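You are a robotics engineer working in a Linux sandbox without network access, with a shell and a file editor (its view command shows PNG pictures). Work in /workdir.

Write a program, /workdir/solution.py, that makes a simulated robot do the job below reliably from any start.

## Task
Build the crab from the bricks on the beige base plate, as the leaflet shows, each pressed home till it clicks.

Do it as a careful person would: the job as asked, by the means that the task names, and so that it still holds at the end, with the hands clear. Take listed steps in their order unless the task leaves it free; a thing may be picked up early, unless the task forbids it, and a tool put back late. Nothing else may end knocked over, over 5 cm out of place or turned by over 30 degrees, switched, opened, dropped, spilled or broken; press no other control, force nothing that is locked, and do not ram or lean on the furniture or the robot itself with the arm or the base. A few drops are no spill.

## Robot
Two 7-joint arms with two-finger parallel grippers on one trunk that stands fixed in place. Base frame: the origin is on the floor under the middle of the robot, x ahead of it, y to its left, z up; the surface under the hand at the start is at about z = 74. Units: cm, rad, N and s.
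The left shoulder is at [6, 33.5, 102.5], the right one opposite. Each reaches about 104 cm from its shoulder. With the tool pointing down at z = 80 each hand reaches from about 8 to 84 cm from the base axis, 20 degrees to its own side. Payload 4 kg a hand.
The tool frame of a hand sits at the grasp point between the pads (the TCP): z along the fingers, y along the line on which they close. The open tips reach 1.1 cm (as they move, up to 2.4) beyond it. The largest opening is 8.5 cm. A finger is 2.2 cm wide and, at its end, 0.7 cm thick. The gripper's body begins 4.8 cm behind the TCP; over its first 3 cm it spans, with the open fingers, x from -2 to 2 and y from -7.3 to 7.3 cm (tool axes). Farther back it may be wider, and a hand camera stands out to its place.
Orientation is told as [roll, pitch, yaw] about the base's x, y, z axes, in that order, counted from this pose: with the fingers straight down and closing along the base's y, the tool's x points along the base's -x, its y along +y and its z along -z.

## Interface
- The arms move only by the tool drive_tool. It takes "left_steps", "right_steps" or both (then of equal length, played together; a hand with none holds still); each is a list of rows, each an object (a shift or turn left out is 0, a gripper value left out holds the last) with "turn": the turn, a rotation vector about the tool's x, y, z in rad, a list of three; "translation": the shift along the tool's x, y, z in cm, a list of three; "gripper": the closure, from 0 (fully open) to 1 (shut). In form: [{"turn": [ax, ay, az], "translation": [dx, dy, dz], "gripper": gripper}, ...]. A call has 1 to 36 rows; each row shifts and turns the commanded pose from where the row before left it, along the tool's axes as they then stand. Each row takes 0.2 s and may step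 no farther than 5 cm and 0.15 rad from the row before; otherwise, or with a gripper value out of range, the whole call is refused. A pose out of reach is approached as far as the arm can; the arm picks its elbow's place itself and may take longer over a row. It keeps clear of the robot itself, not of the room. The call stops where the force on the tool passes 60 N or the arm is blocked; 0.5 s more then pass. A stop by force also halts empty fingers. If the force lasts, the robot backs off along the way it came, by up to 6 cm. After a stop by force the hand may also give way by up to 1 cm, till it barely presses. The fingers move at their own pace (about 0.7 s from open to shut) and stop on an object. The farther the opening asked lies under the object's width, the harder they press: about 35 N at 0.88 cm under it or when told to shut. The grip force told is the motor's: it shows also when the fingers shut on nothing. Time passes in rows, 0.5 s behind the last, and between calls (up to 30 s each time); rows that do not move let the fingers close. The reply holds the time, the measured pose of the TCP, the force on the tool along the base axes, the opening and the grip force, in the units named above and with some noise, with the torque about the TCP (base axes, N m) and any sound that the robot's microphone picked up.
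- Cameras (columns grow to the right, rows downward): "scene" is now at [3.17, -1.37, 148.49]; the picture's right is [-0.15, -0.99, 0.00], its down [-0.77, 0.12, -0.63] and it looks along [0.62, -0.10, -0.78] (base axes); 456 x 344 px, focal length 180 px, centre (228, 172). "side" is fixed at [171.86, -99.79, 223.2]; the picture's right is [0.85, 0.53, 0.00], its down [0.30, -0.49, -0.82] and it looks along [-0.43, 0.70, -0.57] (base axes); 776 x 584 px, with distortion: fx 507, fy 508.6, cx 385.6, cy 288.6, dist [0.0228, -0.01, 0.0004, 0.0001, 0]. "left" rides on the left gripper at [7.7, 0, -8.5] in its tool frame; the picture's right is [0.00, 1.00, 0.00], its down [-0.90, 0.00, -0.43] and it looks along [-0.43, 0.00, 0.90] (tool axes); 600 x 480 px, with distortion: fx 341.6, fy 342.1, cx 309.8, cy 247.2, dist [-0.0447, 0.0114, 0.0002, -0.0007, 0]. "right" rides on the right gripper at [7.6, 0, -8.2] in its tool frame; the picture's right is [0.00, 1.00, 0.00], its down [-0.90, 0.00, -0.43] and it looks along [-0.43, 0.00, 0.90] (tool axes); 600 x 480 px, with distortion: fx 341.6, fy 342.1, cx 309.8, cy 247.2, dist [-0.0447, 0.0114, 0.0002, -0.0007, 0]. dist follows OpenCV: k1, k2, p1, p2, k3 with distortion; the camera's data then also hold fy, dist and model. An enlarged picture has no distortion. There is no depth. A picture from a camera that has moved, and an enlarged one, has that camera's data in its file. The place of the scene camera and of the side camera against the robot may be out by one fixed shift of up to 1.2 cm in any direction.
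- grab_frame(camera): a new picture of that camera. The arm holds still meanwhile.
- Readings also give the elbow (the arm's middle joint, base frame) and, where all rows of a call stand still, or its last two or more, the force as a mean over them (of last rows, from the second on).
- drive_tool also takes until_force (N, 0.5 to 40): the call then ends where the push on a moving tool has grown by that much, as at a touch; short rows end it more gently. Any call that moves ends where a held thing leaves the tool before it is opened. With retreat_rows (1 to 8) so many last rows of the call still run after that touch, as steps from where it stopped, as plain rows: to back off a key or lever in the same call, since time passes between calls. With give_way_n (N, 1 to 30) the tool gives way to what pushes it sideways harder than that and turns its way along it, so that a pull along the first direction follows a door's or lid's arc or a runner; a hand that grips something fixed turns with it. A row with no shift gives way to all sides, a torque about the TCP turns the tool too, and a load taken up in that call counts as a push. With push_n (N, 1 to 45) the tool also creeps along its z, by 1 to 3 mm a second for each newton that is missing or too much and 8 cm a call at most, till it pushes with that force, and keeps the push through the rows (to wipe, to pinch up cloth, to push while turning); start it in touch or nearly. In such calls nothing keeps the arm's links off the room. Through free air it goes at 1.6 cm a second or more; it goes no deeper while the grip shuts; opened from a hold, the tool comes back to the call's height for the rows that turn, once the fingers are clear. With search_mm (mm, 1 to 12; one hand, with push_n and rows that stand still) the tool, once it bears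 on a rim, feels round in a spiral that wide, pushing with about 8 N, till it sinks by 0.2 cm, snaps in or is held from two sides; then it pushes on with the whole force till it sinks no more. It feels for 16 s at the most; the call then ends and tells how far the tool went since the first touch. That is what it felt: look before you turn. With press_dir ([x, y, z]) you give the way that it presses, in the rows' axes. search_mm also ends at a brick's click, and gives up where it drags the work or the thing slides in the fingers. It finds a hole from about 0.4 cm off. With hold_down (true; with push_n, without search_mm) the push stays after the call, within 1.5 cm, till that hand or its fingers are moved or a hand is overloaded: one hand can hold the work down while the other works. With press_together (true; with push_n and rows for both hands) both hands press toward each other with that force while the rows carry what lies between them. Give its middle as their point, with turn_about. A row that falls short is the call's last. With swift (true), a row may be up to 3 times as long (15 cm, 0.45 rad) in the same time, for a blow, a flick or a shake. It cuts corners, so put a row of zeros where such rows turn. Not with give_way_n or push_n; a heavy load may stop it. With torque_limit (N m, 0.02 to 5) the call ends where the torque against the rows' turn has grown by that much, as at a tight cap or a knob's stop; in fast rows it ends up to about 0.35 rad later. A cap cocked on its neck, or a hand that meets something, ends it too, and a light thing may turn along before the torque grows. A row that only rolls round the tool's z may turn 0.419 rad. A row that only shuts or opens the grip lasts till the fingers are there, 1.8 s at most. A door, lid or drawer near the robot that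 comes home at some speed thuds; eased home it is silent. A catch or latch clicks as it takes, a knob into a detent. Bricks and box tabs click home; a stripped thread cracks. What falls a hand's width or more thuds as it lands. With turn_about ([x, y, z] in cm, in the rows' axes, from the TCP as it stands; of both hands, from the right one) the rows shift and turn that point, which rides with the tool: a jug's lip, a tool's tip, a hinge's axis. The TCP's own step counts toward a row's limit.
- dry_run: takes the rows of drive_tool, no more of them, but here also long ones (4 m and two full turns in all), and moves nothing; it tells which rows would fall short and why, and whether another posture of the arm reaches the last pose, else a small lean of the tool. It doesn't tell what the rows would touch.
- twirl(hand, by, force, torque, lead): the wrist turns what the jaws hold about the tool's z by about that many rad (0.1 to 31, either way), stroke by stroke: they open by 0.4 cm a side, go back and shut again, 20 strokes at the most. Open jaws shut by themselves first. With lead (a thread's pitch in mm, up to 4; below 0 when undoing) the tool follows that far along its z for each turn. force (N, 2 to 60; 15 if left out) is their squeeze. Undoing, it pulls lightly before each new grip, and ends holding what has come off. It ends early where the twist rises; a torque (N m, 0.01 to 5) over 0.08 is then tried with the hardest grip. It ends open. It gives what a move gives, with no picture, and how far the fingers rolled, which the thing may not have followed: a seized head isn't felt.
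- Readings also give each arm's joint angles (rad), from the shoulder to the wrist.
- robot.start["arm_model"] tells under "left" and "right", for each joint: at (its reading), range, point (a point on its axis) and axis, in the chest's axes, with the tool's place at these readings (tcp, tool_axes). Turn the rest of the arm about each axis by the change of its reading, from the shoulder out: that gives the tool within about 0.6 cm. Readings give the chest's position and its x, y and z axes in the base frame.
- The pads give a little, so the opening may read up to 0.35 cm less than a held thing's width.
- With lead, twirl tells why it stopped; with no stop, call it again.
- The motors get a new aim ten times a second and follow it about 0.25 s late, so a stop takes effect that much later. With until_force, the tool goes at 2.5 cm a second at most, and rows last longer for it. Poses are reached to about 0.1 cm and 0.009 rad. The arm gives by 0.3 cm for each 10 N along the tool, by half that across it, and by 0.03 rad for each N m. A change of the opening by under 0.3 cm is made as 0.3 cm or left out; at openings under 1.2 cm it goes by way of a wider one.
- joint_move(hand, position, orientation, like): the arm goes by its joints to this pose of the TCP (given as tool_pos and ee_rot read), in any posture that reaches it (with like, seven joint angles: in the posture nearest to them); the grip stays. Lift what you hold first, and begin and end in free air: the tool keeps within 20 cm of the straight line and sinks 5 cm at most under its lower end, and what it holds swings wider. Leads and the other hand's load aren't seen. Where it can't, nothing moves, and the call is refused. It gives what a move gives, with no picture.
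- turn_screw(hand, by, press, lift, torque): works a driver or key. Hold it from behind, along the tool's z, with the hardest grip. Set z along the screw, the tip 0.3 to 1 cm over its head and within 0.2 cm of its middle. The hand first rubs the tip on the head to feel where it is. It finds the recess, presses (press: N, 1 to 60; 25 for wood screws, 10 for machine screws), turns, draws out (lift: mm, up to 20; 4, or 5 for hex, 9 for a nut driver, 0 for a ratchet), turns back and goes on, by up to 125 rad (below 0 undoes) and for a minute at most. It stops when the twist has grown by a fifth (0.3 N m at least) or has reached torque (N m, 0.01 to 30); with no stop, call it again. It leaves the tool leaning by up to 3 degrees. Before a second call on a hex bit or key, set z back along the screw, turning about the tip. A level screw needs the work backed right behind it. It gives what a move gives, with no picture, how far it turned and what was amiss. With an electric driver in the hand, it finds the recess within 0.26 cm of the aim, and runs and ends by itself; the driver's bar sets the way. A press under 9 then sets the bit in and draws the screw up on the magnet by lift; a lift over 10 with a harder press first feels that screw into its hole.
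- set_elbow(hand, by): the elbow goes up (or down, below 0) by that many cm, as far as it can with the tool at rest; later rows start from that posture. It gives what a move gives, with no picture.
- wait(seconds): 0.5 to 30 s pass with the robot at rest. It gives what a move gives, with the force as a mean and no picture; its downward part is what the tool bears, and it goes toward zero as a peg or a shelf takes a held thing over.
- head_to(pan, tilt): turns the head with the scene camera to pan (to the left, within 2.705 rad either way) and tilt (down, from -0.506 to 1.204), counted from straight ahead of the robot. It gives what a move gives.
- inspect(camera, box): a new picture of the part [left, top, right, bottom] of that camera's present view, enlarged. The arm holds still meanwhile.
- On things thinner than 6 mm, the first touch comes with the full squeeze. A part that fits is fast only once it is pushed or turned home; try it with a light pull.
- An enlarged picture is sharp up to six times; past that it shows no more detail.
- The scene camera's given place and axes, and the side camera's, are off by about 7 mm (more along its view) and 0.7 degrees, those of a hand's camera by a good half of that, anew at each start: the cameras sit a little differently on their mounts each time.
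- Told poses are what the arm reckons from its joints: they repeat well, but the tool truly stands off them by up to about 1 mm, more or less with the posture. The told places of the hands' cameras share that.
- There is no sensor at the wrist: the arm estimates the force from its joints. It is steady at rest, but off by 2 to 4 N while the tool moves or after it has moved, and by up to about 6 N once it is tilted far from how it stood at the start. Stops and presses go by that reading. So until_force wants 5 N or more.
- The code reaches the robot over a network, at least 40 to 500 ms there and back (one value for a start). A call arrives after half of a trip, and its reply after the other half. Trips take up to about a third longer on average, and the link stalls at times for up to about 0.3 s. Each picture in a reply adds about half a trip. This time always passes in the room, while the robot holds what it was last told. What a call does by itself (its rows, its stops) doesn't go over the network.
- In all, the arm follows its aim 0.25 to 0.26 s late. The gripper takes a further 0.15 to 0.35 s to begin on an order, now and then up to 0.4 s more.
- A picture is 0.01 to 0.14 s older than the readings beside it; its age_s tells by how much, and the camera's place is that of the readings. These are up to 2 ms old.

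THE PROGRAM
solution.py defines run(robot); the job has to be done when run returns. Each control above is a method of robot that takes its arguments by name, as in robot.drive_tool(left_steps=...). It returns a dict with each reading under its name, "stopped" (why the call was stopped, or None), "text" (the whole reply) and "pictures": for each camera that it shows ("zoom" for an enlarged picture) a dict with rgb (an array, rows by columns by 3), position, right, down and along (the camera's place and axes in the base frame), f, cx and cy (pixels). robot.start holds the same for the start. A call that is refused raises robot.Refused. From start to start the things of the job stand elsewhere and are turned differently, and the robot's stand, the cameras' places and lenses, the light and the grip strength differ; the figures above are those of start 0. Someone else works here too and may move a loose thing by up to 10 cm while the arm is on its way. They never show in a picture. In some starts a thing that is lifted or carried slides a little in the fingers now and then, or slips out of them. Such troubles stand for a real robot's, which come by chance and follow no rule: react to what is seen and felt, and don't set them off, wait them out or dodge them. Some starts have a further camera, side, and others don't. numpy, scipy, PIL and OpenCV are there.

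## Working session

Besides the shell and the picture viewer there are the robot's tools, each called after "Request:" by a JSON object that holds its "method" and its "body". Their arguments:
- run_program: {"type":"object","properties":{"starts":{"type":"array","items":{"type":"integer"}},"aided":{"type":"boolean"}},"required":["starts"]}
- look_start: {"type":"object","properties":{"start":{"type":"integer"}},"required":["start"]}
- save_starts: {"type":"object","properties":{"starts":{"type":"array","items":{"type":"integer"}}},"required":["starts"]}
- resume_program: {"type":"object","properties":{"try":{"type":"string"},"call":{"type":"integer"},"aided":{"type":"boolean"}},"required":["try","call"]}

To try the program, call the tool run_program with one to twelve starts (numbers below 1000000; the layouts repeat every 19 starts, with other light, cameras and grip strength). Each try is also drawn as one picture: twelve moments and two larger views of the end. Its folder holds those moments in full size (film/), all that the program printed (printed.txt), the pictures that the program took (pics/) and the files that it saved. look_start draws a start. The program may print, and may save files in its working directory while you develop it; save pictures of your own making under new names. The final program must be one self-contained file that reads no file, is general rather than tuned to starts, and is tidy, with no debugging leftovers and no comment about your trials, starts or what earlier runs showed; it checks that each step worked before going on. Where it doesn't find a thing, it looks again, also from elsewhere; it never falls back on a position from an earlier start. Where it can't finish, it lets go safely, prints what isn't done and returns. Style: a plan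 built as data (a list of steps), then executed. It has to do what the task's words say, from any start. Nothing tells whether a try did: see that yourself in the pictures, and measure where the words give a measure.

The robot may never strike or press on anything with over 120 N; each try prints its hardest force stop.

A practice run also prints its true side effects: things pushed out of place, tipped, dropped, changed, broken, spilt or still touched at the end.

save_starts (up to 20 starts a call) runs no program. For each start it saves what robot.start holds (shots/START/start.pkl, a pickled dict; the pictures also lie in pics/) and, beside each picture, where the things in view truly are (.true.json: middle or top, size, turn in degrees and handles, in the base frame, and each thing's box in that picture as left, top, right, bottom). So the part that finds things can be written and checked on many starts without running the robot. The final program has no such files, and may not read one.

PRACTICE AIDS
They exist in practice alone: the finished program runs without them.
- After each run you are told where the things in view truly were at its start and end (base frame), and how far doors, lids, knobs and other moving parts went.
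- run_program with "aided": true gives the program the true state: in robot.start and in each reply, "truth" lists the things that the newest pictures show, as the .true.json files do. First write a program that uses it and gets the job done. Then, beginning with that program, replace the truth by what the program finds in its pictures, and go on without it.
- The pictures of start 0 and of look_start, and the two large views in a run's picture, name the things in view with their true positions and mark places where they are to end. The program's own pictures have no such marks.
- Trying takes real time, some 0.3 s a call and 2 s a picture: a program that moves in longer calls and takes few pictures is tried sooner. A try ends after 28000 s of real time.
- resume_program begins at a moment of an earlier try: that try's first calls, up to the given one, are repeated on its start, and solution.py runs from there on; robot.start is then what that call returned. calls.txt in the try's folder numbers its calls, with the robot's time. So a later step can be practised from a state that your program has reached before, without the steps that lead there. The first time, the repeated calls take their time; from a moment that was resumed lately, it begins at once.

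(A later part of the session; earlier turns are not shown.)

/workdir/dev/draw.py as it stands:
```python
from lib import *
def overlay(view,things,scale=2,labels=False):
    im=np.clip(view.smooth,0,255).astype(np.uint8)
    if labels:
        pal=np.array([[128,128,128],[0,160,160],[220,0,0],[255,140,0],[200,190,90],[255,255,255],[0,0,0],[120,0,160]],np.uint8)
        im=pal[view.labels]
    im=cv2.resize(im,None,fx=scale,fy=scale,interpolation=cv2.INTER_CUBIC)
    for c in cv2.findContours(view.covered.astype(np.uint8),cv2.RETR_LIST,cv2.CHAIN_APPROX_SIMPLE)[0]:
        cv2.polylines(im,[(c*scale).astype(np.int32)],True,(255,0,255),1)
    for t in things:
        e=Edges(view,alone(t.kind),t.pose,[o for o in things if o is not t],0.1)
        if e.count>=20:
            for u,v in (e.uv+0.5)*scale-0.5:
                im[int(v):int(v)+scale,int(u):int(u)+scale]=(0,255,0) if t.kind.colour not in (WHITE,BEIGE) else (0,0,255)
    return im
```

Request:
{"method": "run_program", "body": {"starts": [0,8,9,10]}}

```text
start 0: the program ran to its end; ended at 1040 s after 531 calls; force stops 0; side effects: none; picture: runs/022_start0/film.png
truly, at the start (base frame, cm): beige base plate middle [73.2, -11.7, 74.5], turned -109.0 degrees; white two-by-four brick middle [71.0, 26.2, 75.2], turned 81.0 degrees; white two-by-four brick middle [72.0, 11.1, 75.2], turned -96.0 degrees; red two-by-three sloped brick middle [71.3, -50.0, 75.2], turned -76.0 degrees; red two-by-three sloped brick middle [79.3, 17.2, 75.2], turned -66.0 degrees; red two-by-three sloped brick middle [75.0, -30.1, 75.2], turned 60.0 degrees; red two-by-three sloped brick middle [60.7, -46.5, 75.2], turned -77.0 degrees; orange two-by-four brick middle [78.1, 8.6, 75.2], turned -74.0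 degrees; orange two-by-four brick middle [55.0, 8.2, 75.2], turned 96.0 degrees; orange two-by-two sloped brick middle [54.8, -30.0, 75.2], turned 73.0 degrees; orange two-by-two sloped brick middle [71.1, 19.5, 75.2], turned -89.0 degrees; red two-by-six brick middle [83.6, -29.8, 75.2], turned -86.0 degrees; red two-by-six brick middle [66.8, -33.2, 75.2], turned -84.0 degrees; red two-by-six brick middle [65.4, 15.7, 75.2], turned -85.0 degrees; red two-by-four brick middle [87.2, 26.6, 75.2], turned 66.0 degrees; red two-by-four sloped brick middle [64.6, 28.3, 75.2], turned -10.0 degrees
truly, at the end (base frame, cm): beige base plate middle [62.8, -11.2, 74.5], turned -137.0 degrees; white two-by-four brick middle [67.2, -15.8, 75.8], turned 43.0 degrees; white two-by-four brick middle [62.8, -11.2, 75.8], turned -137.0 degrees; red two-by-three sloped brick middle [63.1, -19.7, 75.8], turned -137.0 degrees; red two-by-three sloped brick middle [58.7, -15.0, 75.8], turned -137.0 degrees; red two-by-three sloped brick middle [71.3, -12.0, 75.8], turned 43.0 degrees; red two-by-three sloped brick middle [66.9, -7.3, 75.8], turned 43.0 degrees; orange two-by-four brick middle [56.0, -11.0, 75.8], turned -47.0 degrees; orange two-by-four brick middle [63.0, -4.4, 75.8], turned 133.0 degrees; orange two-by-two sloped brick middle [61.9, -3.2, 77.7], turned 133.0 degrees; orange two-by-two sloped brick middle [54.9, -9.8, 77.7], turned 133.0 degrees; red two-by-six brick middle [62.7, -15.7, 77.7], turned -47.0 degrees; red two-by-six brick middle [65.0, -13.5, 77.7], turned -47.0 degrees; red two-by-six brick middle [67.3, -11.3, 77.7], turned -47.0 degrees; red two-by-four brick middle [66.1, -14.6, 79.6], turned -47.0 degrees; red two-by-four sloped brick middle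 [63.8, -16.8, 79.7], turned -137.0 degrees

start 8: the program ran to its end; ended at 1122 s after 557 calls; force stops 0; side effects: none; picture: runs/022_start8/film.png
truly, at the start (base frame, cm): beige base plate middle [70.4, -8.6, 74.5], turned -119.0 degrees; white two-by-four brick middle [71.6, 28.2, 75.2], turned 103.0 degrees; white two-by-four brick middle [69.1, 11.2, 75.2], turned -83.0 degrees; red two-by-three sloped brick middle [57.1, -43.9, 75.2], turned -60.0 degrees; red two-by-three sloped brick middle [76.5, 19.9, 75.2], turned -97.0 degrees; red two-by-three sloped brick middle [81.4, -27.5, 75.2], turned 100.0 degrees; red two-by-three sloped brick middle [78.7, -47.3, 75.2], turned -110.0 degrees; orange two-by-four brick middle [78.1, 10.4, 75.2], turned -95.0 degrees; orange two-by-four brick middle [54.1, 8.1, 75.2], turned 96.0 degrees; orange two-by-two sloped brick middle [57.3, -34.0, 75.2], turned 48.0 degrees; orange two-by-two sloped brick middle [71.3, 18.6, 75.2], turned -90.0 degrees; red two-by-six brick middle [71.3, -31.4, 75.2], turned -73.0 degrees; red two-by-six brick middle [64.7, -27.1, 75.2], turned -91.0 degrees; red two-by-six brick middle [63.9, 14.5, 75.2], turned -90.0 degrees; red two-by-four brick middle [84.2, 19.9, 75.2], turned 87.0 degrees; red two-by-four sloped brick middle [64.1, 29.0, 75.2], turned 10.0 degrees
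truly, at the end (base frame, cm): beige base plate middle [61.9, -8.9, 74.5], turned -124.0 degrees; white two-by-four brick middle [67.2, -12.5, 75.8], turned 56.0 degrees; white two-by-four brick middle [61.9, -8.9, 75.8], turned -124.0 degrees; red two-by-three sloped brick middle [70.3, -7.8, 75.8], turned 56.0 degrees; red two-by-three sloped brick middle [58.7, -13.5, 75.8], turned -124.0 degrees; red two-by-three sloped brick middle [64.0, -17.1, 75.8], turned -124.0 degrees; red two-by-three sloped brick middle [65.0, -4.2, 75.8], turned 56.0 degrees; orange two-by-four brick middle [55.2, -10.1, 75.8], turned -34.0 degrees; orange two-by-four brick middle [60.6, -2.2, 75.8], turned 146.0 degrees; orange two-by-two sloped brick middle [59.3, -1.3, 77.7], turned 146.0 degrees; orange two-by-two sloped brick middle [53.9, -9.2, 77.7], turned 146.0 degrees; red two-by-six brick middle [66.3, -8.0, 77.7], turned -34.0 degrees; red two-by-six brick middle [64.5, -10.7, 77.7], turned -34.0 degrees; red two-by-six brick middle [62.7, -13.3, 77.7], turned -34.0 degrees; red two-by-four brick middle [65.8, -11.6, 79.6], turned 146.0 degrees; red two-by-four sloped brick middle [64.0, -14.2, 79.7], turned -124.0 degrees

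start 9: the program ran to its end; ended at 1240 s after 587 calls; force stops 0; side effects: none; picture: runs/022_start9/film.png
truly, at the start (base frame, cm): beige base plate middle [68.4, -9.1, 74.5], turned -78.0 degrees; white two-by-four brick middle [71.2, 30.3, 75.2], turned 60.0 degrees; white two-by-four brick middle [71.1, 8.3, 75.2], turned -81.0 degrees; red two-by-three sloped brick middle [69.3, -54.0, 75.2], turned -82.0 degrees; red two-by-three sloped brick middle [76.8, 20.2, 75.2], turned -96.0 degrees; red two-by-three sloped brick middle [82.0, -32.2, 75.2], turned 75.0 degrees; red two-by-three sloped brick middle [64.3, -42.9, 75.2], turned -100.0 degrees; orange two-by-four brick middle [77.6, 9.0, 75.2], turned -88.0 degrees; orange two-by-four brick middle [54.2, 5.3, 75.2], turned 108.0 degrees; orange two-by-two sloped brick middle [54.2, -23.4, 75.2], turned 120.0 degrees; orange two-by-two sloped brick middle [71.1, 16.6, 75.2], turned -84.0 degrees; red two-by-six brick middle [71.0, -27.2, 75.2], turned -92.0 degrees; red two-by-six brick middle [63.8, -33.6, 75.2], turned -91.0 degrees; red two-by-six brick middle [63.7, 15.4, 75.2], turned -87.0 degrees; red two-by-four brick middle [83.8, 28.5, 75.2], turned 112.0 degrees; red two-by-four sloped brick middle [64.6, 26.0, 75.2], turned 8.0 degrees
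truly, at the end (base frame, cm): beige base plate middle [61.1, -11.6, 74.5], turned -91.0 degrees; white two-by-four brick middle [67.5, -11.7, 75.8], turned 89.0 degrees; white two-by-four brick middle [61.1, -11.6, 75.8], turned -91.0 degrees; red two-by-three sloped brick middle [61.2, -6.0, 75.8], turned 89.0 degrees; red two-by-three sloped brick middle [61.1, -17.2, 75.8], turned -91.0 degrees; red two-by-three sloped brick middle [67.5, -17.3, 75.8], turned -91.0 degrees; red two-by-three sloped brick middle [67.6, -6.1, 75.8], turned 89.0 degrees; orange two-by-four brick middle [56.3, -16.3, 75.8], turned 179.0 degrees; orange two-by-four brick middle [56.4, -6.7, 75.8], turned 179.0 degrees; orange two-by-two sloped brick middle [54.8, -6.7, 77.7], turned 179.0 degrees; orange two-by-two sloped brick middle [54.7, -16.3, 77.7], turned 179.0 degrees; red two-by-six brick middle [64.3, -11.6, 77.7], turned -1.0 degrees; red two-by-six brick middle [64.4, -8.4, 77.7], turned -1.0 degrees; red two-by-six brick middle [64.3, -14.8, 77.7], turned -1.0 degrees; red two-by-four brick middle [65.9, -11.6, 79.6], turned 179.0 degrees; red two-by-four sloped brick middle [65.9, -14.8, 79.7], turned -91.0 degrees
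trying again, as something lies where the red 2x3 sloped brick was to go
trying again, as the fingers missed the orange 2x2 sloped brick
trying again, as the orange 2x2 sloped brick is not where it was seen
trying again, as the fingers missed the orange 2x2 sloped brick
trying again, as the orange 2x2 sloped brick is not where it was seen

start 10: the program ran to its end; ended at 1069 s after 546 calls; force stops 0; side effects: none; picture: runs/022_start10/film.png
truly, at the start (base frame, cm): beige base plate middle [70.2, -12.4, 74.5], turned -54.0 degrees; white two-by-four brick middle [84.7, 17.4, 75.2], turned 60.0 degrees; white two-by-four brick middle [64.5, 7.2, 75.2], turned -80.0 degrees; red two-by-three sloped brick middle [56.1, -50.6, 75.2], turned -107.0 degrees; red two-by-three sloped brick middle [71.7, 12.3, 75.2], turned -85.0 degrees; red two-by-three sloped brick middle [81.2, -32.5, 75.2], turned 112.0 degrees; red two-by-three sloped brick middle [66.0, -42.9, 75.2], turned -99.0 degrees; orange two-by-four brick middle [79.5, 7.0, 75.2], turned -74.0 degrees; orange two-by-four brick middle [59.0, 12.0, 75.2], turned 94.0 degrees; orange two-by-two sloped brick middle [54.5, -19.5, 75.2], turned 102.0 degrees; orange two-by-two sloped brick middle [75.1, 18.9, 75.2], turned -71.0 degrees; red two-by-six brick middle [70.3, -33.2, 75.2], turned -84.0 degrees; red two-by-six brick middle [64.7, -32.6, 75.2], turned -86.0 degrees; red two-by-six brick middle [52.1, 7.3, 75.2], turned -81.0 degrees; red two-by-four brick middle [87.6, 27.2, 75.2], turned 70.0 degrees; red two-by-four sloped brick middle [65.5, 15.3, 75.2], turned -2.0 degrees
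truly, at the end (base frame, cm): beige base plate middle [59.9, -11.8, 74.5], turned -60.0 degrees; white two-by-four brick middle [59.9, -11.8, 75.8], turned -60.0 degrees; white two-by-four brick middle [65.5, -8.7, 75.8], turned -60.0 degrees; red two-by-three sloped brick middle [57.2, -6.9, 75.8], turned 120.0 degrees; red two-by-three sloped brick middle [62.7, -16.7, 75.8], turned -60.0 degrees; red two-by-three sloped brick middle [68.3, -13.5, 75.8], turned -60.0 degrees; red two-by-three sloped brick middle [62.7, -3.8, 75.8], turned 120.0 degrees; orange two-by-four brick middle [58.1, -18.4, 75.8], turned -150.0 degrees; orange two-by-four brick middle [53.4, -10.0, 75.8], turned 30.0 degrees; orange two-by-two sloped brick middle [52.0, -10.8, 77.7], turned -150.0 degrees; orange two-by-two sloped brick middle [56.7, -19.2, 77.8], turned -150.0 degrees; red two-by-six brick middle [64.3, -13.0, 77.7], turned -150.0 degrees; red two-by-six brick middle [61.1, -7.5, 77.7], turned -150.0 degrees; red two-by-six brick middle [62.7, -10.2, 77.7], turned -150.0 degrees; red two-by-four brick middle [64.1, -9.5, 79.7], turned 30.0 degrees; red two-by-four sloped brick middle [65.7, -12.2, 79.7], turned -60.0 degrees
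trying again, as the red 2x4 brick slipped out of the fingers
```

```bash
cd /workdir; dev/R runs/022_start*
```

```text
runs/022_start0 t 1040 grip 34.7 Fmax 28 ['end #531 1546s real, cpu 110']
  clicks 11111111111111111111 presses 00000000000110000000 rings 21111111111111111111
runs/022_start10 t 1069 grip 36.9 Fmax 30 ['end #546 1586s real, cpu 131']
  clicks 11111111111111111111 presses 00000000000110000000 rings 11111111111111111100
   13 left#374; #375 the red 2x4 slipped out of the fingers
runs/022_start8 t 1122 grip 34.2 Fmax 32 ['end #557 1704s real, cpu 111']
  clicks 11111111111111111111 presses 00000000000110000000 rings 12111111221111111102
runs/022_start9 t 1240 grip 41.8 Fmax 39 ['end #587 1790s real, cpu 121']
  clicks 11111111111111111111 presses 00000000000110000000 rings 11111111111111111111
   4 #153 something lies where the red 2x3 sloped was to go
   9 #271 the fingers missed the orange 2x2 sloped; #276 the orange 2x2 sloped is not where it was seen; #286 the fingers missed the orange 2x2 sloped; #290 the orange 2x2 sloped is not where it was seen
```

View /workdir/runs/022_start0/film.png

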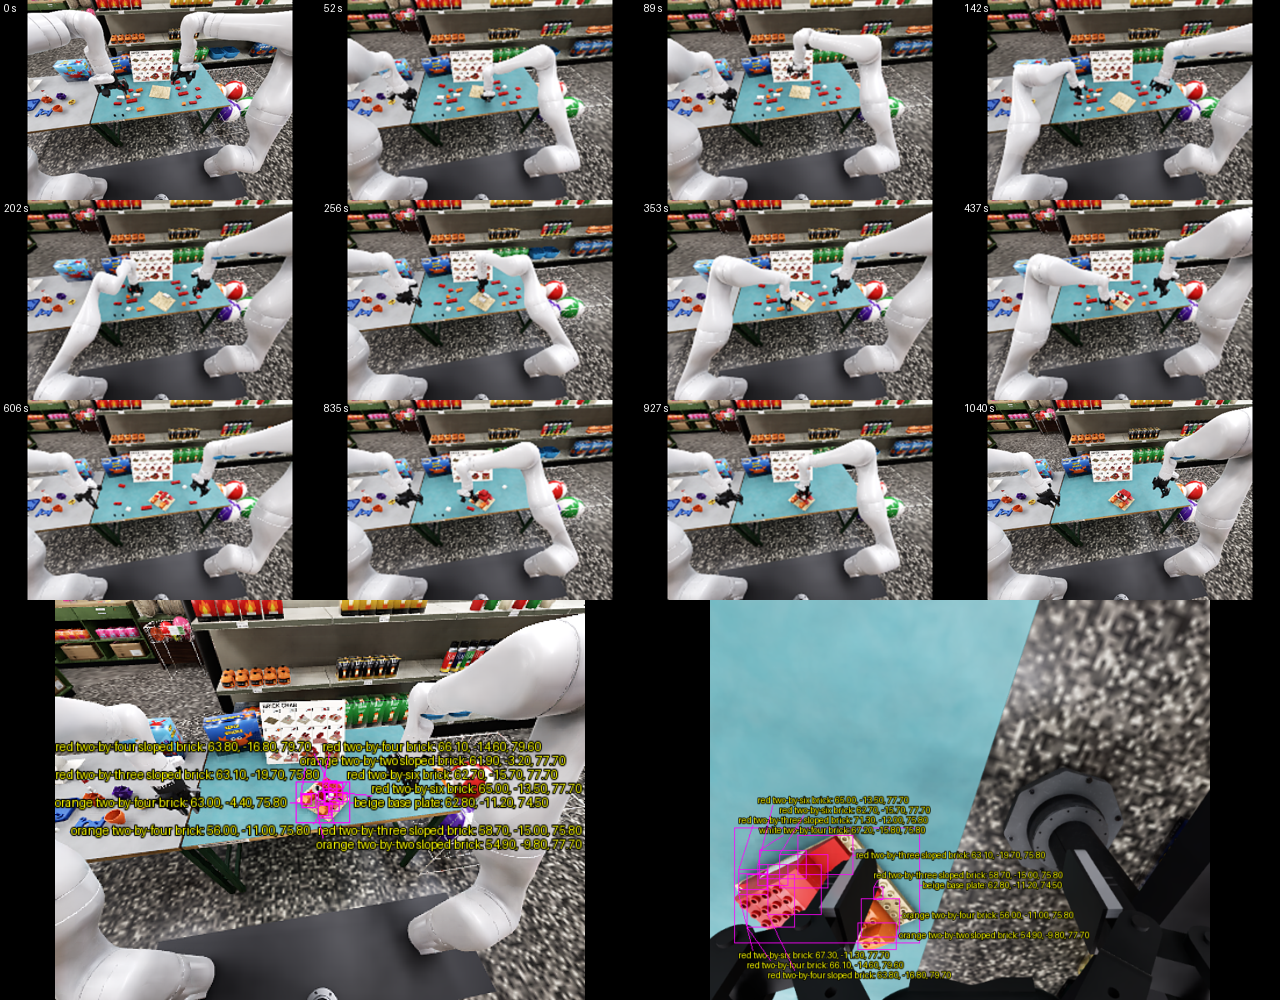

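```bash
cd /workdir; dev/S 140 162 runs/022_start9; echo ......; dev/S 262 300 runs/022_start9
```

```text
.140 331 r 4 [61.99 -6.57 78.04] [-.001 .01 1.531] F [.7 -.4 16.4] w 3.17 41.8
.141 332 r 4 [62.0 -6.57 77.74] [-.002 .004 1.531] F [3.0 2.0 21.5] w 3.17 41.3 heard: click
.142 334 r 2 [61.95 -6.6 77.75] [.002 .005 1.53] F [-1.4 .5 3.8] w 3.17 41.6
> stand_back step3[3] #142 420s
.143 336 r 3 [61.94 -6.58 80.34] [.001 .014 1.53] F [-1.4 .4 -.8] w 4.03 .0
.144 337 r 4 [61.94 -6.61 82.78] [.001 .014 1.53] F [-1.4 .6 2.5] w 6.05 .1
 fit beige base plate (61.76 -11.76 74.09 y-92.2 t.2) d [-.052 -.053 -.028 0. -.003 -.001] o.79 e1360
 fit beige base plate (61.76 -11.76 74.09 y-92.2 t.2) d [-0. -0. 0. -0. -0. -0.] o.79 e1361
 fit red 2x3 sloped (61.98 -6.14 74.74 y87.7 t.7) d [.002 .022 .008 .012 0. -.001] o.69 e60
< stand_back [.022 -.001 .008 .001 -.012 -.001]
== state 145 built 4
> take step4[4] #145 424s
> pick right red 2x3 sloped(82.20 -32.38 74.09 y74.4 t.0) grip(81.72 -32.96 77.04 y-105.4 t8.0)w3.16 #145 424s
.146 341 r 10 [80.33 -33.01 85.91] [-.131 -.037 1.302] F [.0 .6 3.5] w 5.44 .2
 saw #147 2 of 15
.148 344 r 4 [81.16 -32.92 79.48] [-.131 -.037 1.302] F [.1 2.8 1.8] w 4.45 .1
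.149 346 r 6 [81.71 -32.82 77.16] [-.14 -.038 1.302] F [1.2 1.3 1.8] w 4.45 .1
.150 347 r 1 [81.71 -32.81 77.17] [-.14 -.039 1.304] F [1.3 1.3 2.0] w 3.28 41.9
> put_down step=step4[4] #150 434s
.151 350 r 8 [63.29 -30.18 80.33] [-.071 -.031 1.571] F [1.3 .0 .3] w 3.28 41.4
.152 352 r 12 [63.4 -30.12 79.59] [-.063 -.042 1.569] F [.7 1.4 2.0] w 3.28 41.4 touch
.153 359 r 34 [63.32 -30.1 87.97] [.004 -.002 -.344] F [-.1 .3 3.2] w 3.2 42.4
 saw #154 4 of 15 plate (61.81 -11.85 74.04 y-92.3 t.3)
!! trying again as something lies where the red 2x3 sloped was to go
> look_at_work #154 451s
.155 363 r 6 [64.66 -11.9 87.94] [.0 -.004 -.028] F [1.8 .4 1.6] w 3.2 41.9
 saw #156 2 of 15 plate (61.80 -11.84 74.09 y-92.3 t.2)
> put_down step=step4[4] #156 457s
.157 367 r 10 [69.0 -41.09 80.18] [-.073 -.04 -.52] F [-1.9 1.4 2.6] w 3.2 41.5
.158 371 r 12 [69.09 -41.1 77.25] [-.074 -.04 -.518] F [-1.4 .4 3.9] w 3.2 42.0 touch
.159 373 r 4 [68.96 -40.76 80.53] [-.074 -.04 -.518] F [-.9 -2.4 .4] w 4.45 .0
== state 159 built 4
> take step4[4] #159 467s
> pick right red 2x3 sloped(69.59 -41.55 74.12 y-29.8 t.0) grip(69.07 -41.25 77.10 y150.2 t.0)w3.16 #159 467s
.160 374 r 3 [68.94 -41.22 86.1] [.0 -.002 -.519] F [-.8 .3 1.6] w 5.47 .0
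 saw #161 2 of 16
.162 377 r 4 [68.95 -41.26 79.3] [.005 .002 -.525] F [-1.3 -.3 2.1] w 4.48 .0
......
.262 580 r 3 [55.77 -6.41 82.29] [.002 .002 3.107] F [-.8 2.1 2.6] w 4.03 .1
.263 582 r 4 [55.72 -6.4 84.76] [.002 .002 3.107] F [-1.5 1.2 1.3] w 6.05 .0
 fit beige base plate (61.66 -11.52 74.12 y-91.8 t.1) d [-.045 .008 .003 -.001 -.001 .004] o.72 e1370
 fit beige base plate (61.66 -11.52 74.12 y-91.8 t.1) d [0. 0. -0. -0. -0. 0.] o.72 e1370
 fit orange 2x2 sloped (55.40 -6.51 76.72 y178.0 t.7) d [-.006 .005 .054 .002 .014 -.004] o.75 e76
< stand_back [.006 -.005 .054 -.002 -.014 -.004]
== state 264 built 9
> take step6[9] #264 752s
> pick left orange 2x2 sloped(71.27 16.68 73.98 y-83.7 t.0) grip(71.24 16.98 76.96 y-83.7 t.0)w3.16 #264 752s
.265 585 r 9 [49.94 -36.06 94.19] [.002 -.004 2.553] F [.1 1.0 .8] w 6.05 .2
.266 588 l 10 [71.11 16.81 85.79] [.0 .0 1.677] F [.9 .7 -2.1] w 5.44 .1
 saw #267 3 of 11
.268 591 l 4 [71.05 16.93 79.2] [.002 .0 1.677] F [1.1 2.4 -1.6] w 4.45 .1
.269 593 l 6 [71.19 16.92 76.99] [.002 .0 1.677] F [-.6 .0 -1.3] w 4.45 .1
.270 595 l 1 [71.2 16.91 76.96] [.002 .0 1.677] F [-.6 .0 -1.4] w .0 21.5
.271 597 l 2 [71.22 16.98 80.97] [-.002 .0 1.677] F [.9 1.1 .5] w 4.52 .0
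!! trying again as the fingers missed the orange 2x2 sloped
> look_at_work #271 767s
.272 599 l 9 [49.9 36.0 93.95] [.003 .002 1.983] F [-.2 1.7 .6] w 4.52 .0
.273 602 r 8 [58.69 -11.02 88.09] [.003 -.004 2.988] F [.2 1.3 .2] w 8.51 .0
 saw #274 1 of 11 plate (61.65 -11.55 74.12 y-91.8 t.1)
== state 274 built 9
> take step6[9] #274 772s
> pick left orange 2x2 sloped(71.23 16.70 74.02 y-83.6 t.0) grip(71.20 17.00 77.00 y-83.6 t.0)w3.16 #274 773s
.275 606 r 8 [49.99 -35.97 94.2] [.002 .004 2.533] F [-1.8 -.4 .9] w 8.51 .1
.276 608 l 9 [71.08 16.85 85.94] [.005 .002 1.676] F [.2 .6 -3.1] w 5.53 .1
 saw #277 3 of 11
!! trying again as the orange 2x2 sloped is not where it was seen
> look_at_work #277 780s
.278 612 l 9 [49.91 35.98 93.87] [.001 .001 1.981] F [.7 .4 -1.1] w 5.53 .0
.279 615 r 8 [58.68 -10.98 88.11] [.002 .0 2.962] F [.9 -.1 2.2] w 8.51 .1
 saw #280 1 of 11 plate (61.65 -11.54 74.10 y-91.8 t.1)
== state 280 built 9
> take step6[9] #280 787s
> pick right orange 2x2 sloped(76.12 18.66 73.98 y-93.0 t.0) grip(75.29 18.33 77.62 y-89.6 t27.5)w3.16 #280 787s
.281 620 r 15 [71.96 15.9 85.6] [-.382 -.297 1.578] F [1.3 .8 1.2] w 5.44 .1
 saw #282 1 of 11
.283 623 r 4 [74.63 17.84 79.11] [-.382 -.297 1.578] F [1.6 -1.1 1.0] w 4.45 .0
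.284 625 r 4 [75.31 18.34 77.79] [-.382 -.297 1.578] F [.2 .7 1.6] w 4.45 .0
.285 627 r 1 [75.25 18.32 77.87] [-.382 -.297 1.578] F [-2.3 1.1 1.8] w .0 32.3
.286 629 r 2 [73.65 17.28 81.32] [-.382 -.297 1.578] F [1.4 -.8 -1.5] w 4.48 .0
!! trying again as the fingers missed the orange 2x2 sloped
> look_at_work #286 800s
.287 632 r 10 [62.38 -8.7 88.07] [-.003 .0 1.313] F [-.4 1.9 2.3] w 8.48 .2
 saw #288 1 of 11 plate (61.65 -11.49 74.09 y-91.7 t.2)
== state 288 built 9
> take step6[9] #288 805s
> pick left orange 2x2 sloped(76.09 18.64 74.11 y-92.9 t.0) grip(76.06 18.95 77.09 y87.1 t1.2)w3.16 #288 805s
.289 636 r 9 [49.94 -36.03 94.12] [.002 -.002 .84] F [2.2 .4 2.4] w 8.48 .1
.290 641 l 21 [75.73 18.92 85.96] [.02 -.008 -1.621] F [1.3 1.0 -1.6] w 5.53 .0
 saw #291 2 of 11
!! trying again as the orange 2x2 sloped is not where it was seen
> look_at_work #291 815s
.292 646 l 9 [49.86 35.98 93.89] [.002 -.007 -1.36] F [2.5 .6 -2.9] w 5.53 .1
.293 648 r 9 [62.55 -8.56 88.1] [.0 .0 1.273] F [.1 -.1 3.0] w 8.48 .0
 saw #294 1 of 11 plate (61.62 -11.52 74.10 y-91.8 t.2)
== state 294 built 9
> take step6[9] #294 823s
> pick left orange 2x2 sloped(78.68 20.29 74.05 y-60.9 t.0) grip(78.35 20.58 77.02 y119.0 t4.6)w3.16 #294 824s
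.295 653 r 9 [50.0 -36.03 94.17] [-.002 .002 .822] F [.8 2.8 -1.1] w 8.48 .0
.296 656 l 10 [77.52 20.59 85.87] [.058 -.052 -1.068] F [.4 1.4 -1.9] w 5.53 .0
 saw #297 2 of 11
.298 659 l 4 [78.0 20.46 79.35] [.059 -.052 -1.068] F [-.2 1.0 -1.9] w 4.52 .1
.299 661 l 6 [78.45 20.61 76.97] [.059 -.052 -1.068] F [.1 2.2 -.5] w 4.52 .1
.300 663 l 1 [78.38 20.57 76.97] [.059 -.052 -1.068] F [-.1 2.4 -1.2] w 3.2 41.4
> put_down step=step6[9] #300 838s
```

```bash
cd /workdir; grep -n "plate (\|drag_plate" runs/022_start0/log.txt | head -40; grep "fit beige" runs/022_start0/log.txt | awk '{print $5,$6,$8}' | tr '\n' ';' | cut -c1-1500
```

```text
4:  saw #5 6 of 5 plate (73.66 -11.67 72.90 y-109.1 t0.1)
7:  saw #8 11 of 15 plate (73.67 -12.10 73.72 y-108.5 t0.4)
31:  saw #21 3 of 19 plate (73.65 -11.64 72.80 y-109.1 t0.2)
33:  saw #23 3 of 19 plate (73.06 -12.07 72.78 y-109.1 t0.2)
35:  saw #25 2 of 18 plate (73.00 -11.27 72.75 y-109.0 t0.4)
36:  saw #21 3 of 18 plate (73.65 -11.64 72.80 y-109.1 t0.2)
37:  saw #23 3 of 18 plate (73.06 -12.07 72.78 y-109.1 t0.2)
38:  saw #25 2 of 18 plate (73.00 -11.27 72.75 y-109.0 t0.4)
40:  saw #21 2 of 16 plate (73.21 -11.67 73.99 y-109.1 t0.1)
41:  saw #23 4 of 15 plate (73.25 -11.68 73.98 y-109.1 t0.3)
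42:  saw #25 2 of 16 plate (73.24 -11.63 73.97 y-109.0 t0.2)
46:  saw #27 7 of 6 plate (73.25 -11.74 74.04 y-109.1 t0.1)
48:  saw #29 6 of 8 plate (73.31 -11.61 74.02 y-109.1 t0.2)
50:  saw #31 8 of 13 plate (73.19 -11.64 73.95 y-109.1 t0.1)
53:  saw #34 11 of 20 plate (73.49 -11.63 74.02 y-108.5 t0.2)
57:  saw #38 7 of 20 plate (73.38 -11.67 74.04 y-108.5 t0.2)
60:> drag_plate (61.38 -11.67 74.04 y-108.5 t0.2) #38 154s
64:  saw #41 2 of 20 plate (73.18 -11.67 73.97 y-109.1 t0.1)
71:  saw #47 1 of 20 plate (61.19 -11.79 73.95 y-136.2 t0.2)
87:  saw #59 3 of 20 plate (61.13 -11.90 74.00 y-136.2 t0.1)
95:  fit beige base plate (61.27 -11.81 73.95 y-136.2 t0.2) d [ 0.131  0.338 -0.033 -0.001  0.003 -0.02 ] o0.82 e1070
96:  fit beige base plate (61.27 -11.81 73.95 y-136.2 t0.2) d [-0.  0. -0. -0.  0. -0.] o0.82 e1070
100:  fit beige base plate (61.28 -11.82 73.97 y-136.2 t0.2) d [ 0.013 -0.01   0.017  0.    -0.     0.   ] o0.84 e989
107:  fit beige base plate (61.46 -11.74 73.96 y-136.2 t0.1) d [ 0.184  0.082 -0.006  0.    -0.    -0.001] o0.86 e942
117:  fit beige base plate (61.66 -11.69 73.97 y-136.1 t0.2) d [-0.056  0.047 -0.02  -0.001  0.003 -0.018] o0.86 e1484
118:  fit beige base plate (61.66 -11.69 73.97 y-136.1 t0.2) d [-0.  0.  0. -0.  0.  0.] o0.86 e1484
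137:  saw #89 3 of 19 plate (61.56 -11.78 73.93 y-136.2 t0.2)
145:  fit beige base plate (61.65 -11.72 73.96 y-136.2 t0.1) d [ 0.094  0.302 -0.02  -0.001  0.002 -0.02 ] o0.83 e1037
146:  fit beige base plate (61.65 -11.72 73.97 y-136.2 t0.1) d [ 0. -0.  0. -0.  0.  0.] o0.83 e1039
150:  fit beige base plate (61.67 -11.72 73.96 y-136.2 t0.1) d [ 0.014 -0.001 -0.006  0.     0.     0.   ] o0.85 e977
163:  fit beige base plate (61.76 -11.56 73.98 y-135.8 t0.1) d [ 0.092  0.165 -0.002 -0.001  0.002 -0.014] o0.82 e1401
164:  fit beige base plate (61.76 -11.56 73.98 y-135.8 t0.1) d [-0.  0.  0. -0.  0. -0.] o0.82 e1402
179:  fit beige base plate (61.77 -11.52 73.98 y-135.8 t0.2) d [ 0.012  0.038 -0.007 -0.001  0.003  0.001] o0.69 e810
180:  fit beige base plate (61.77 -11.52 73.98 y-135.8 t0.2) d [-0.001 -0.    -0.    -0.     0.    -0.   ] o0.70 e813
184:  fit beige base plate (61.76 -11.53 74.00 y-135.8 t0.2) d [-0.008 -0.009  0.018 -0.    -0.     0.   ] o0.81 e654
196:  fit beige base plate (61.79 -11.54 73.98 y-136.1 t0.1) d [ 0.025 -0.01  -0.002 -0.     0.002 -0.006] o0.69 e1064
197:  fit beige base plate (61.79 -11.54 73.98 y-136.1 t0.1) d [-0. -0. -0. -0.  0. -0.] o0.69 e1061
212:  fit beige base plate (61.81 -11.56 73.96 y-136.1 t0.1) d [ 0.021  0.229 -0.024 -0.001  0.001 -0.02 ] o0.74 e706
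213:  fit beige base plate (61.81 -11.56 73.96 y-136.1 t0.1) d [-0. -0. -0. -0.  0. -0.] o0.74 e707
217:  fit beige base plate (61.81 -11.55 73.96 y-136.1 t0.1) d [ 0.001  0.012 -0.002  0.     0.001  0.   ] o0.78 e540
(61.27 -11.81 y-136.2;(61.27 -11.81 y-136.2;(61.28 -11.82 y-136.2;(61.46 -11.74 y-136.2;(61.66 -11.69 y-136.1;(61.66 -11.69 y-136.1;(61.65 -11.72 y-136.2;(61.65 -11.72 y-136.2;(61.67 -11.72 y-136.2;(61.76 -11.56 y-135.8;(61.76 -11.56 y-135.8;(61.77 -11.52 y-135.8;(61.77 -11.52 y-135.8;(61.76 -11.53 y-135.8;(61.79 -11.54 y-136.1;(61.79 -11.54 y-136.1;(61.81 -11.56 y-136.1;(61.81 -11.56 y-136.1;(61.81 -11.55 y-136.1;(61.83 -11.51 y-136.5;(61.83 -11.51 y-136.5;(61.92 -11.57 y-136.5;(61.92 -11.57 y-136.5;(61.94 -11.55 y-136.5;(61.96 -11.28 y-136.3;(61.96 -11.28 y-136.3;(61.96 -11.36 y-136.3;(61.96 -11.36 y-136.3;(61.96 -11.35 y-136.3;(62.06 -11.25 y-136.4;(62.06 -11.25 y-136.4;(62.00 -11.20 y-136.4;(62.00 -11.20 y-136.4;(61.97 -11.21 y-136.4;(62.26 -11.24 y-136.3;(62.26 -11.24 y-136.3;(62.33 -11.31 y-136.3;(62.33 -11.31 y-136.3;(62.32 -11.30 y-136.3;(62.39 -11.38 y-136.1;(62.39 -11.38 y-136.1;(62.31 -11.37 y-136.1;(62.31 -11.37 y-136.1;(62.33 -11.37 y-136.1;(62.26 -11.35 y-136.2;(62.26 -11.35 y-136.2;(62.33 -11.41 y-136.2;(62.33 -11.41 y-136.2;(62.34 -11.41 y-136.2;(62.49 -11.48 y-136.6;(62.49 -11.48 y-136.6;(62.44 -11.44 y-136.6;(62.44 -11.44 y-136.6;(62.46 -11.44 y-136.6;(62.49 -11.29 y-135.9;(62.49 -11.29 y-135.9;(62.48 -11.27 y-135.8;(62.48 -11.27 y-135.8;(62.49 -11.28 y-135.9;(62.35 -11.48 y-135.8;(62.35 -11.48 y-135.8;(62.30 -11.51 y-135.8;(62.30 -11.51 y-135.8;(62.35 -11.53 y-135.9;(62.35 -11.53 y-135.9;(62.40 -11.53 y-135.9;(62.34 -11.45 y-135.8;(62.34 -11.45 y-135.8;(62.
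```

```bash
cd /workdir; cat dev/views.py; python dev/views.py runs/022_start9 267 277 282 291 297 154
```

```text
import sys,json,glob; sys.path.insert(0,'/workdir/dev')
from draw import *; from sheet import sheet
ALLK={k.name:k for k in KINDS}
def load(run):
    out={}
    lines=open(run+'/views.txt').readlines()
    files=sorted(glob.glob(run+'/pics/*_zoom.json'),key=lambda f:int(f.split('/')[-1].split('_')[0]))[-len(lines):]
    assert len(files)==len(lines),(len(files),len(lines))
    for line,file in zip(lines,files):
        n,name,width,table,mount,corr,built,work,held=eval(line,{"np":np})
        out[n]=dict(n=n,name=name,width=width,table=table,mount=np.array(mount),corr=np.array(corr),built=built,work=None if work is None else np.array(work),held=held and Thing(ALLK[held[0]],np.array(held[1])),file=file)
    return out
def view_of(d):
    f=d['file']
    p=json.load(open(f)); p['rgb']=cv2.imread(f[:-4]+'png')[...,::-1]
    v=View(p,d['mount'],d['corr'],hand_hulls(d['width'],0.12 if np.any(d['corr']!=np.eye(4)) else 0.6)); v.rgb=p['rgb']
    return v
def parts_of(d): return alone(PLATE)+[Thing(s.kind,seat_of(s)) for s in PLAN[:d['built']]]
if __name__=='__main__':
    import os; os.system('rm -f /workdir/dev/a.png')
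    D=load(sys.argv[1]); ims=[]
    for n in map(int,sys.argv[2:]):
        d=D[n]; v=view_of(d); th=[]
        if d['work'] is not None: th+=placed(parts_of(d),d['work'])
        if d['held']: th.append(Thing(d['held'].kind,v.tool@d['held'].pose))
        ims.append(overlay(v,th,1) if len(sys.argv)>6 else cv2.resize(overlay(v,th,2),None,fx=.75,fy=.75,interpolation=cv2.INTER_AREA))
    sheet(ims,2 if len(ims)<5 else 3,'/workdir/dev/a.png')
```

View /workdir/dev/a.png

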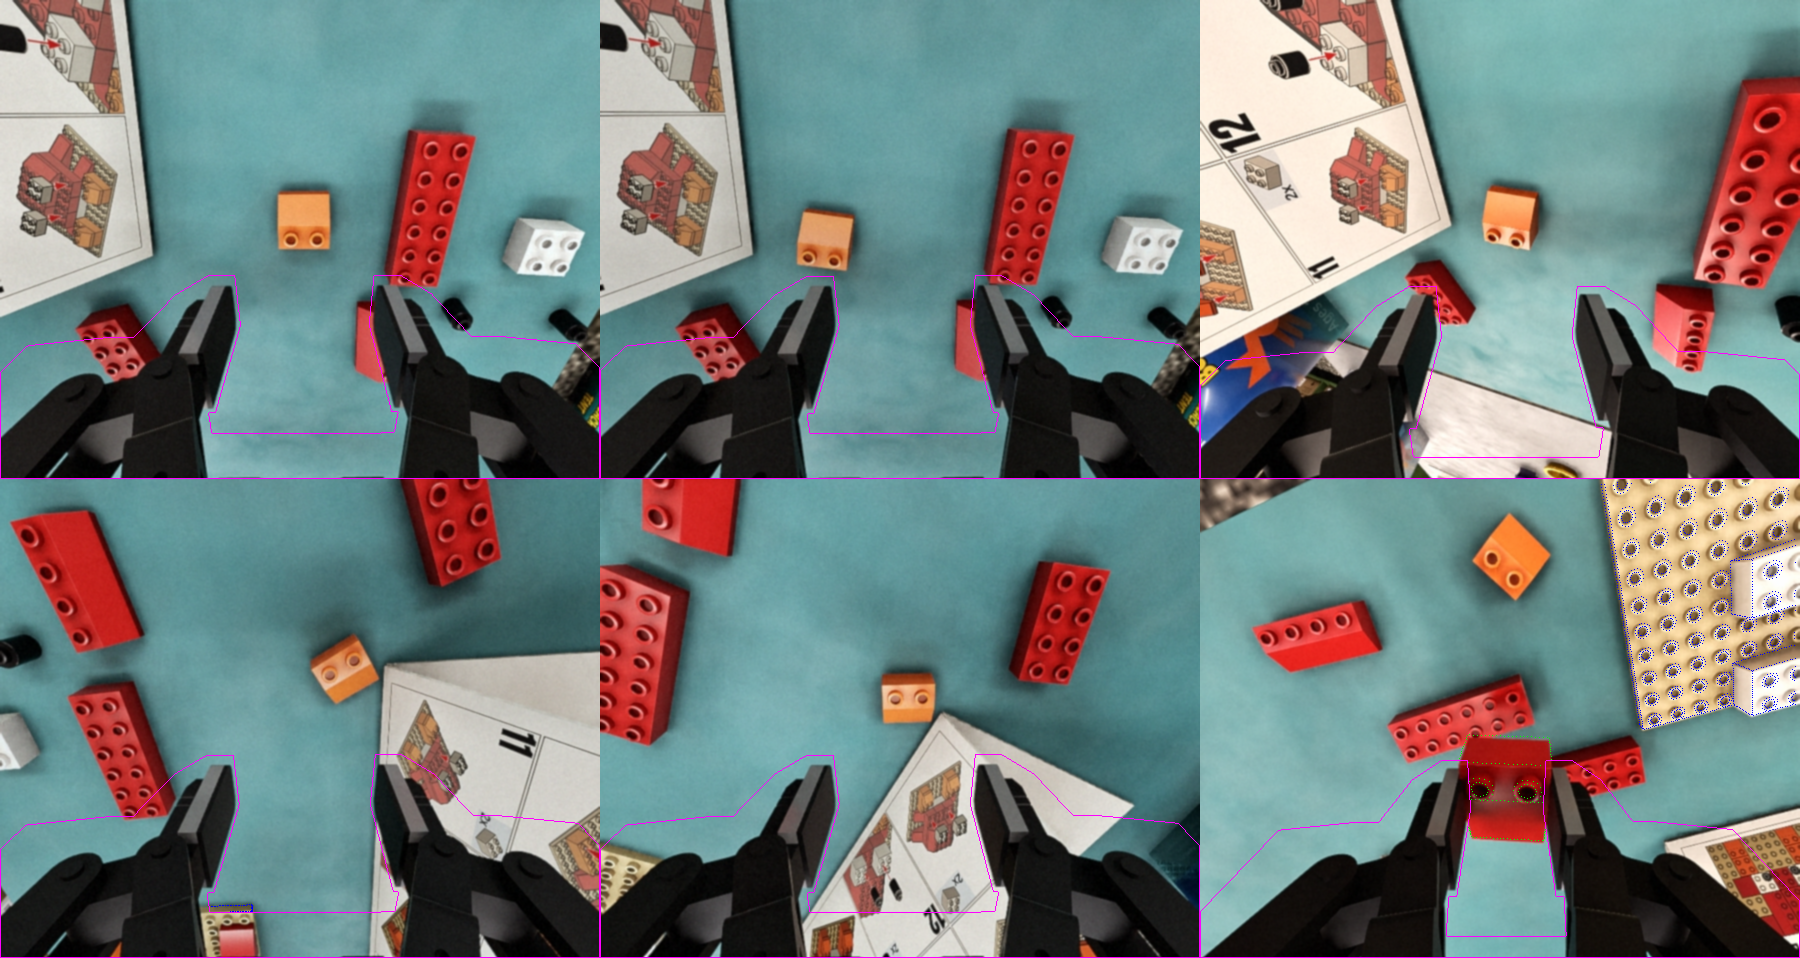

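```bash
cd /workdir; grep -n "saw #\|== state\|^> pick\|^> put_down\|^> set_aside" runs/022_start9/log.txt | cut -c1-130 | head -64
```

```text
4:  saw #5 6 of 5 plate (68.64 -9.56 74.30 y-78.1 t0.6)
7:  saw #8 11 of 15 plate (68.36 -9.49 73.98 y-77.9 t0.4)
13:  saw #12 7 of 16 
15:  saw #14 5 of 14 
17:  saw #16 7 of 15 plate (68.30 -8.88 73.52 y-78.4 t1.1)
18:  saw #12 7 of 16 
19:  saw #14 5 of 14 
20:  saw #16 7 of 15 plate (68.37 -8.70 73.75 y-78.0 t0.5)
22:  saw #12 7 of 16 
23:  saw #14 5 of 16 
24:  saw #16 7 of 15 plate (68.60 -9.02 74.07 y-78.0 t0.1)
31:  saw #21 2 of 15 plate (68.59 -9.46 74.32 y-78.2 t0.7)
33:  saw #23 2 of 15 plate (68.31 -9.20 74.26 y-78.2 t0.6)
35:  saw #25 2 of 15 plate (68.67 -9.02 74.33 y-78.2 t0.5)
36:  saw #21 2 of 15 plate (68.59 -9.46 74.32 y-78.2 t0.7)
37:  saw #23 2 of 15 plate (68.31 -9.20 74.26 y-78.2 t0.6)
38:  saw #25 2 of 15 plate (68.67 -9.02 74.33 y-78.2 t0.5)
40:  saw #21 2 of 15 plate (68.51 -9.24 74.11 y-78.2 t0.2)
41:  saw #23 2 of 15 plate (68.54 -9.23 74.11 y-78.2 t0.3)
42:  saw #25 2 of 15 plate (68.52 -9.20 74.12 y-78.1 t0.0)
46:  saw #27 8 of 7 plate (68.53 -9.28 74.13 y-78.2 t0.2)
48:  saw #29 6 of 8 plate (68.51 -9.25 74.05 y-78.2 t0.2)
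50:  saw #31 6 of 12 plate (68.53 -9.24 74.11 y-78.2 t0.1)
53:  saw #34 11 of 20 plate (68.61 -9.12 74.01 y-77.9 t0.1)
55:  saw #36 6 of 20 
57:  saw #38 6 of 20 plate (68.51 -9.16 74.02 y-78.0 t0.1)
59:== state 38 built 0
60:> set_aside orange 2x2 sloped brick(54.41 -23.57 74.10 y120.5 t0.0) [beige base plate(68.51 -9.16 74.02 y-78.0 t0.1),beige base
61:> pick right orange 2x2 sloped brick(54.41 -23.57 74.10 y120.5 t0.0) grip(54.56 -23.83 77.08 y120.5 t0.0)w3.16 #38 146s
64:  saw #41 2 of 20 
68:> put_down [beige base plate(68.51 -9.16 74.02 y-78.0 t0.1),beige base plate(66.76 -9.66 74.02 y-78.0 t0.1),beige base plate(65
75:  saw #49 1 of 20 plate (68.51 -9.24 74.10 y-78.2 t0.3)
82:  saw #55 1 of 20 plate (61.95 -11.32 74.06 y-92.1 t0.2)
84:> pick left white 2x4 brick(71.19 30.31 74.03 y60.4 t0.0) grip(71.19 30.31 77.01 y-119.6 t0.0)w3.16 #55 185s
87:  saw #58 3 of 20 
91:> put_down step=step2[0] #61 198s
95:> pick right white 2x4 brick(63.07 3.99 74.03 y90.2 t0.0) grip(63.07 3.99 77.01 y90.2 t0.0)w3.16 #64 207s
98:  saw #67 4 of 20 plate (61.94 -11.36 74.15 y-92.1 t0.3)
128:== state 83 built 1
130:> pick left white 2x4 brick(71.27 8.21 74.13 y99.4 t0.1) grip(71.26 8.21 77.11 y-80.6 t0.1)w3.16 #83 252s
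133:  saw #86 3 of 19 
137:> put_down step=step2[1] #89 265s
141:> pick right white 2x4 brick(63.01 4.04 74.03 y90.0 t0.0) grip(63.01 4.04 77.01 y-90.0 t0.0)w3.16 #92 274s
144:  saw #95 5 of 19 
174:== state 111 built 2
176:> pick right red 2x3 sloped brick(64.39 -42.97 74.11 y-100.2 t0.1) grip(64.49 -42.37 77.09 y79.8 t0.1)w3.16 #111 323s
178:  saw #113 3 of 18 
207:== state 128 built 3
209:> pick right red 2x3 sloped brick(69.49 -54.15 74.10 y-80.8 t0.1) grip(69.39 -53.55 77.08 y99.2 t0.1)w3.16 #128 374s
211:  saw #130 2 of 17 
240:== state 145 built 4
242:> pick right red 2x3 sloped brick(82.20 -32.38 74.09 y74.4 t0.0) grip(81.72 -32.96 77.04 y-105.4 t8.0)w3.16 #145 424s
244:  saw #147 2 of 15 
248:> put_down step=step4[4] #150 434s
252:  saw #154 4 of 15 plate (61.81 -11.85 74.04 y-92.3 t0.3)
256:  saw #156 2 of 15 plate (61.80 -11.84 74.09 y-92.3 t0.2)
257:> put_down step=step4[4] #156 457s
261:== state 159 built 4
263:> pick right red 2x3 sloped brick(69.59 -41.55 74.12 y-29.8 t0.0) grip(69.07 -41.25 77.10 y150.2 t0.0)w3.16 #159 467s
265:  saw #161 2 of 16 
294:== state 176 built 5
296:> pick left red 2x3 sloped brick(76.95 20.24 74.04 y-95.6 t0.1) grip(76.92 20.86 77.01 y-95.6 t2.4)w3.16 #176 508s
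299:  saw #179 3 of 15 
303:> put_down step=step4[5] #182 521s
```

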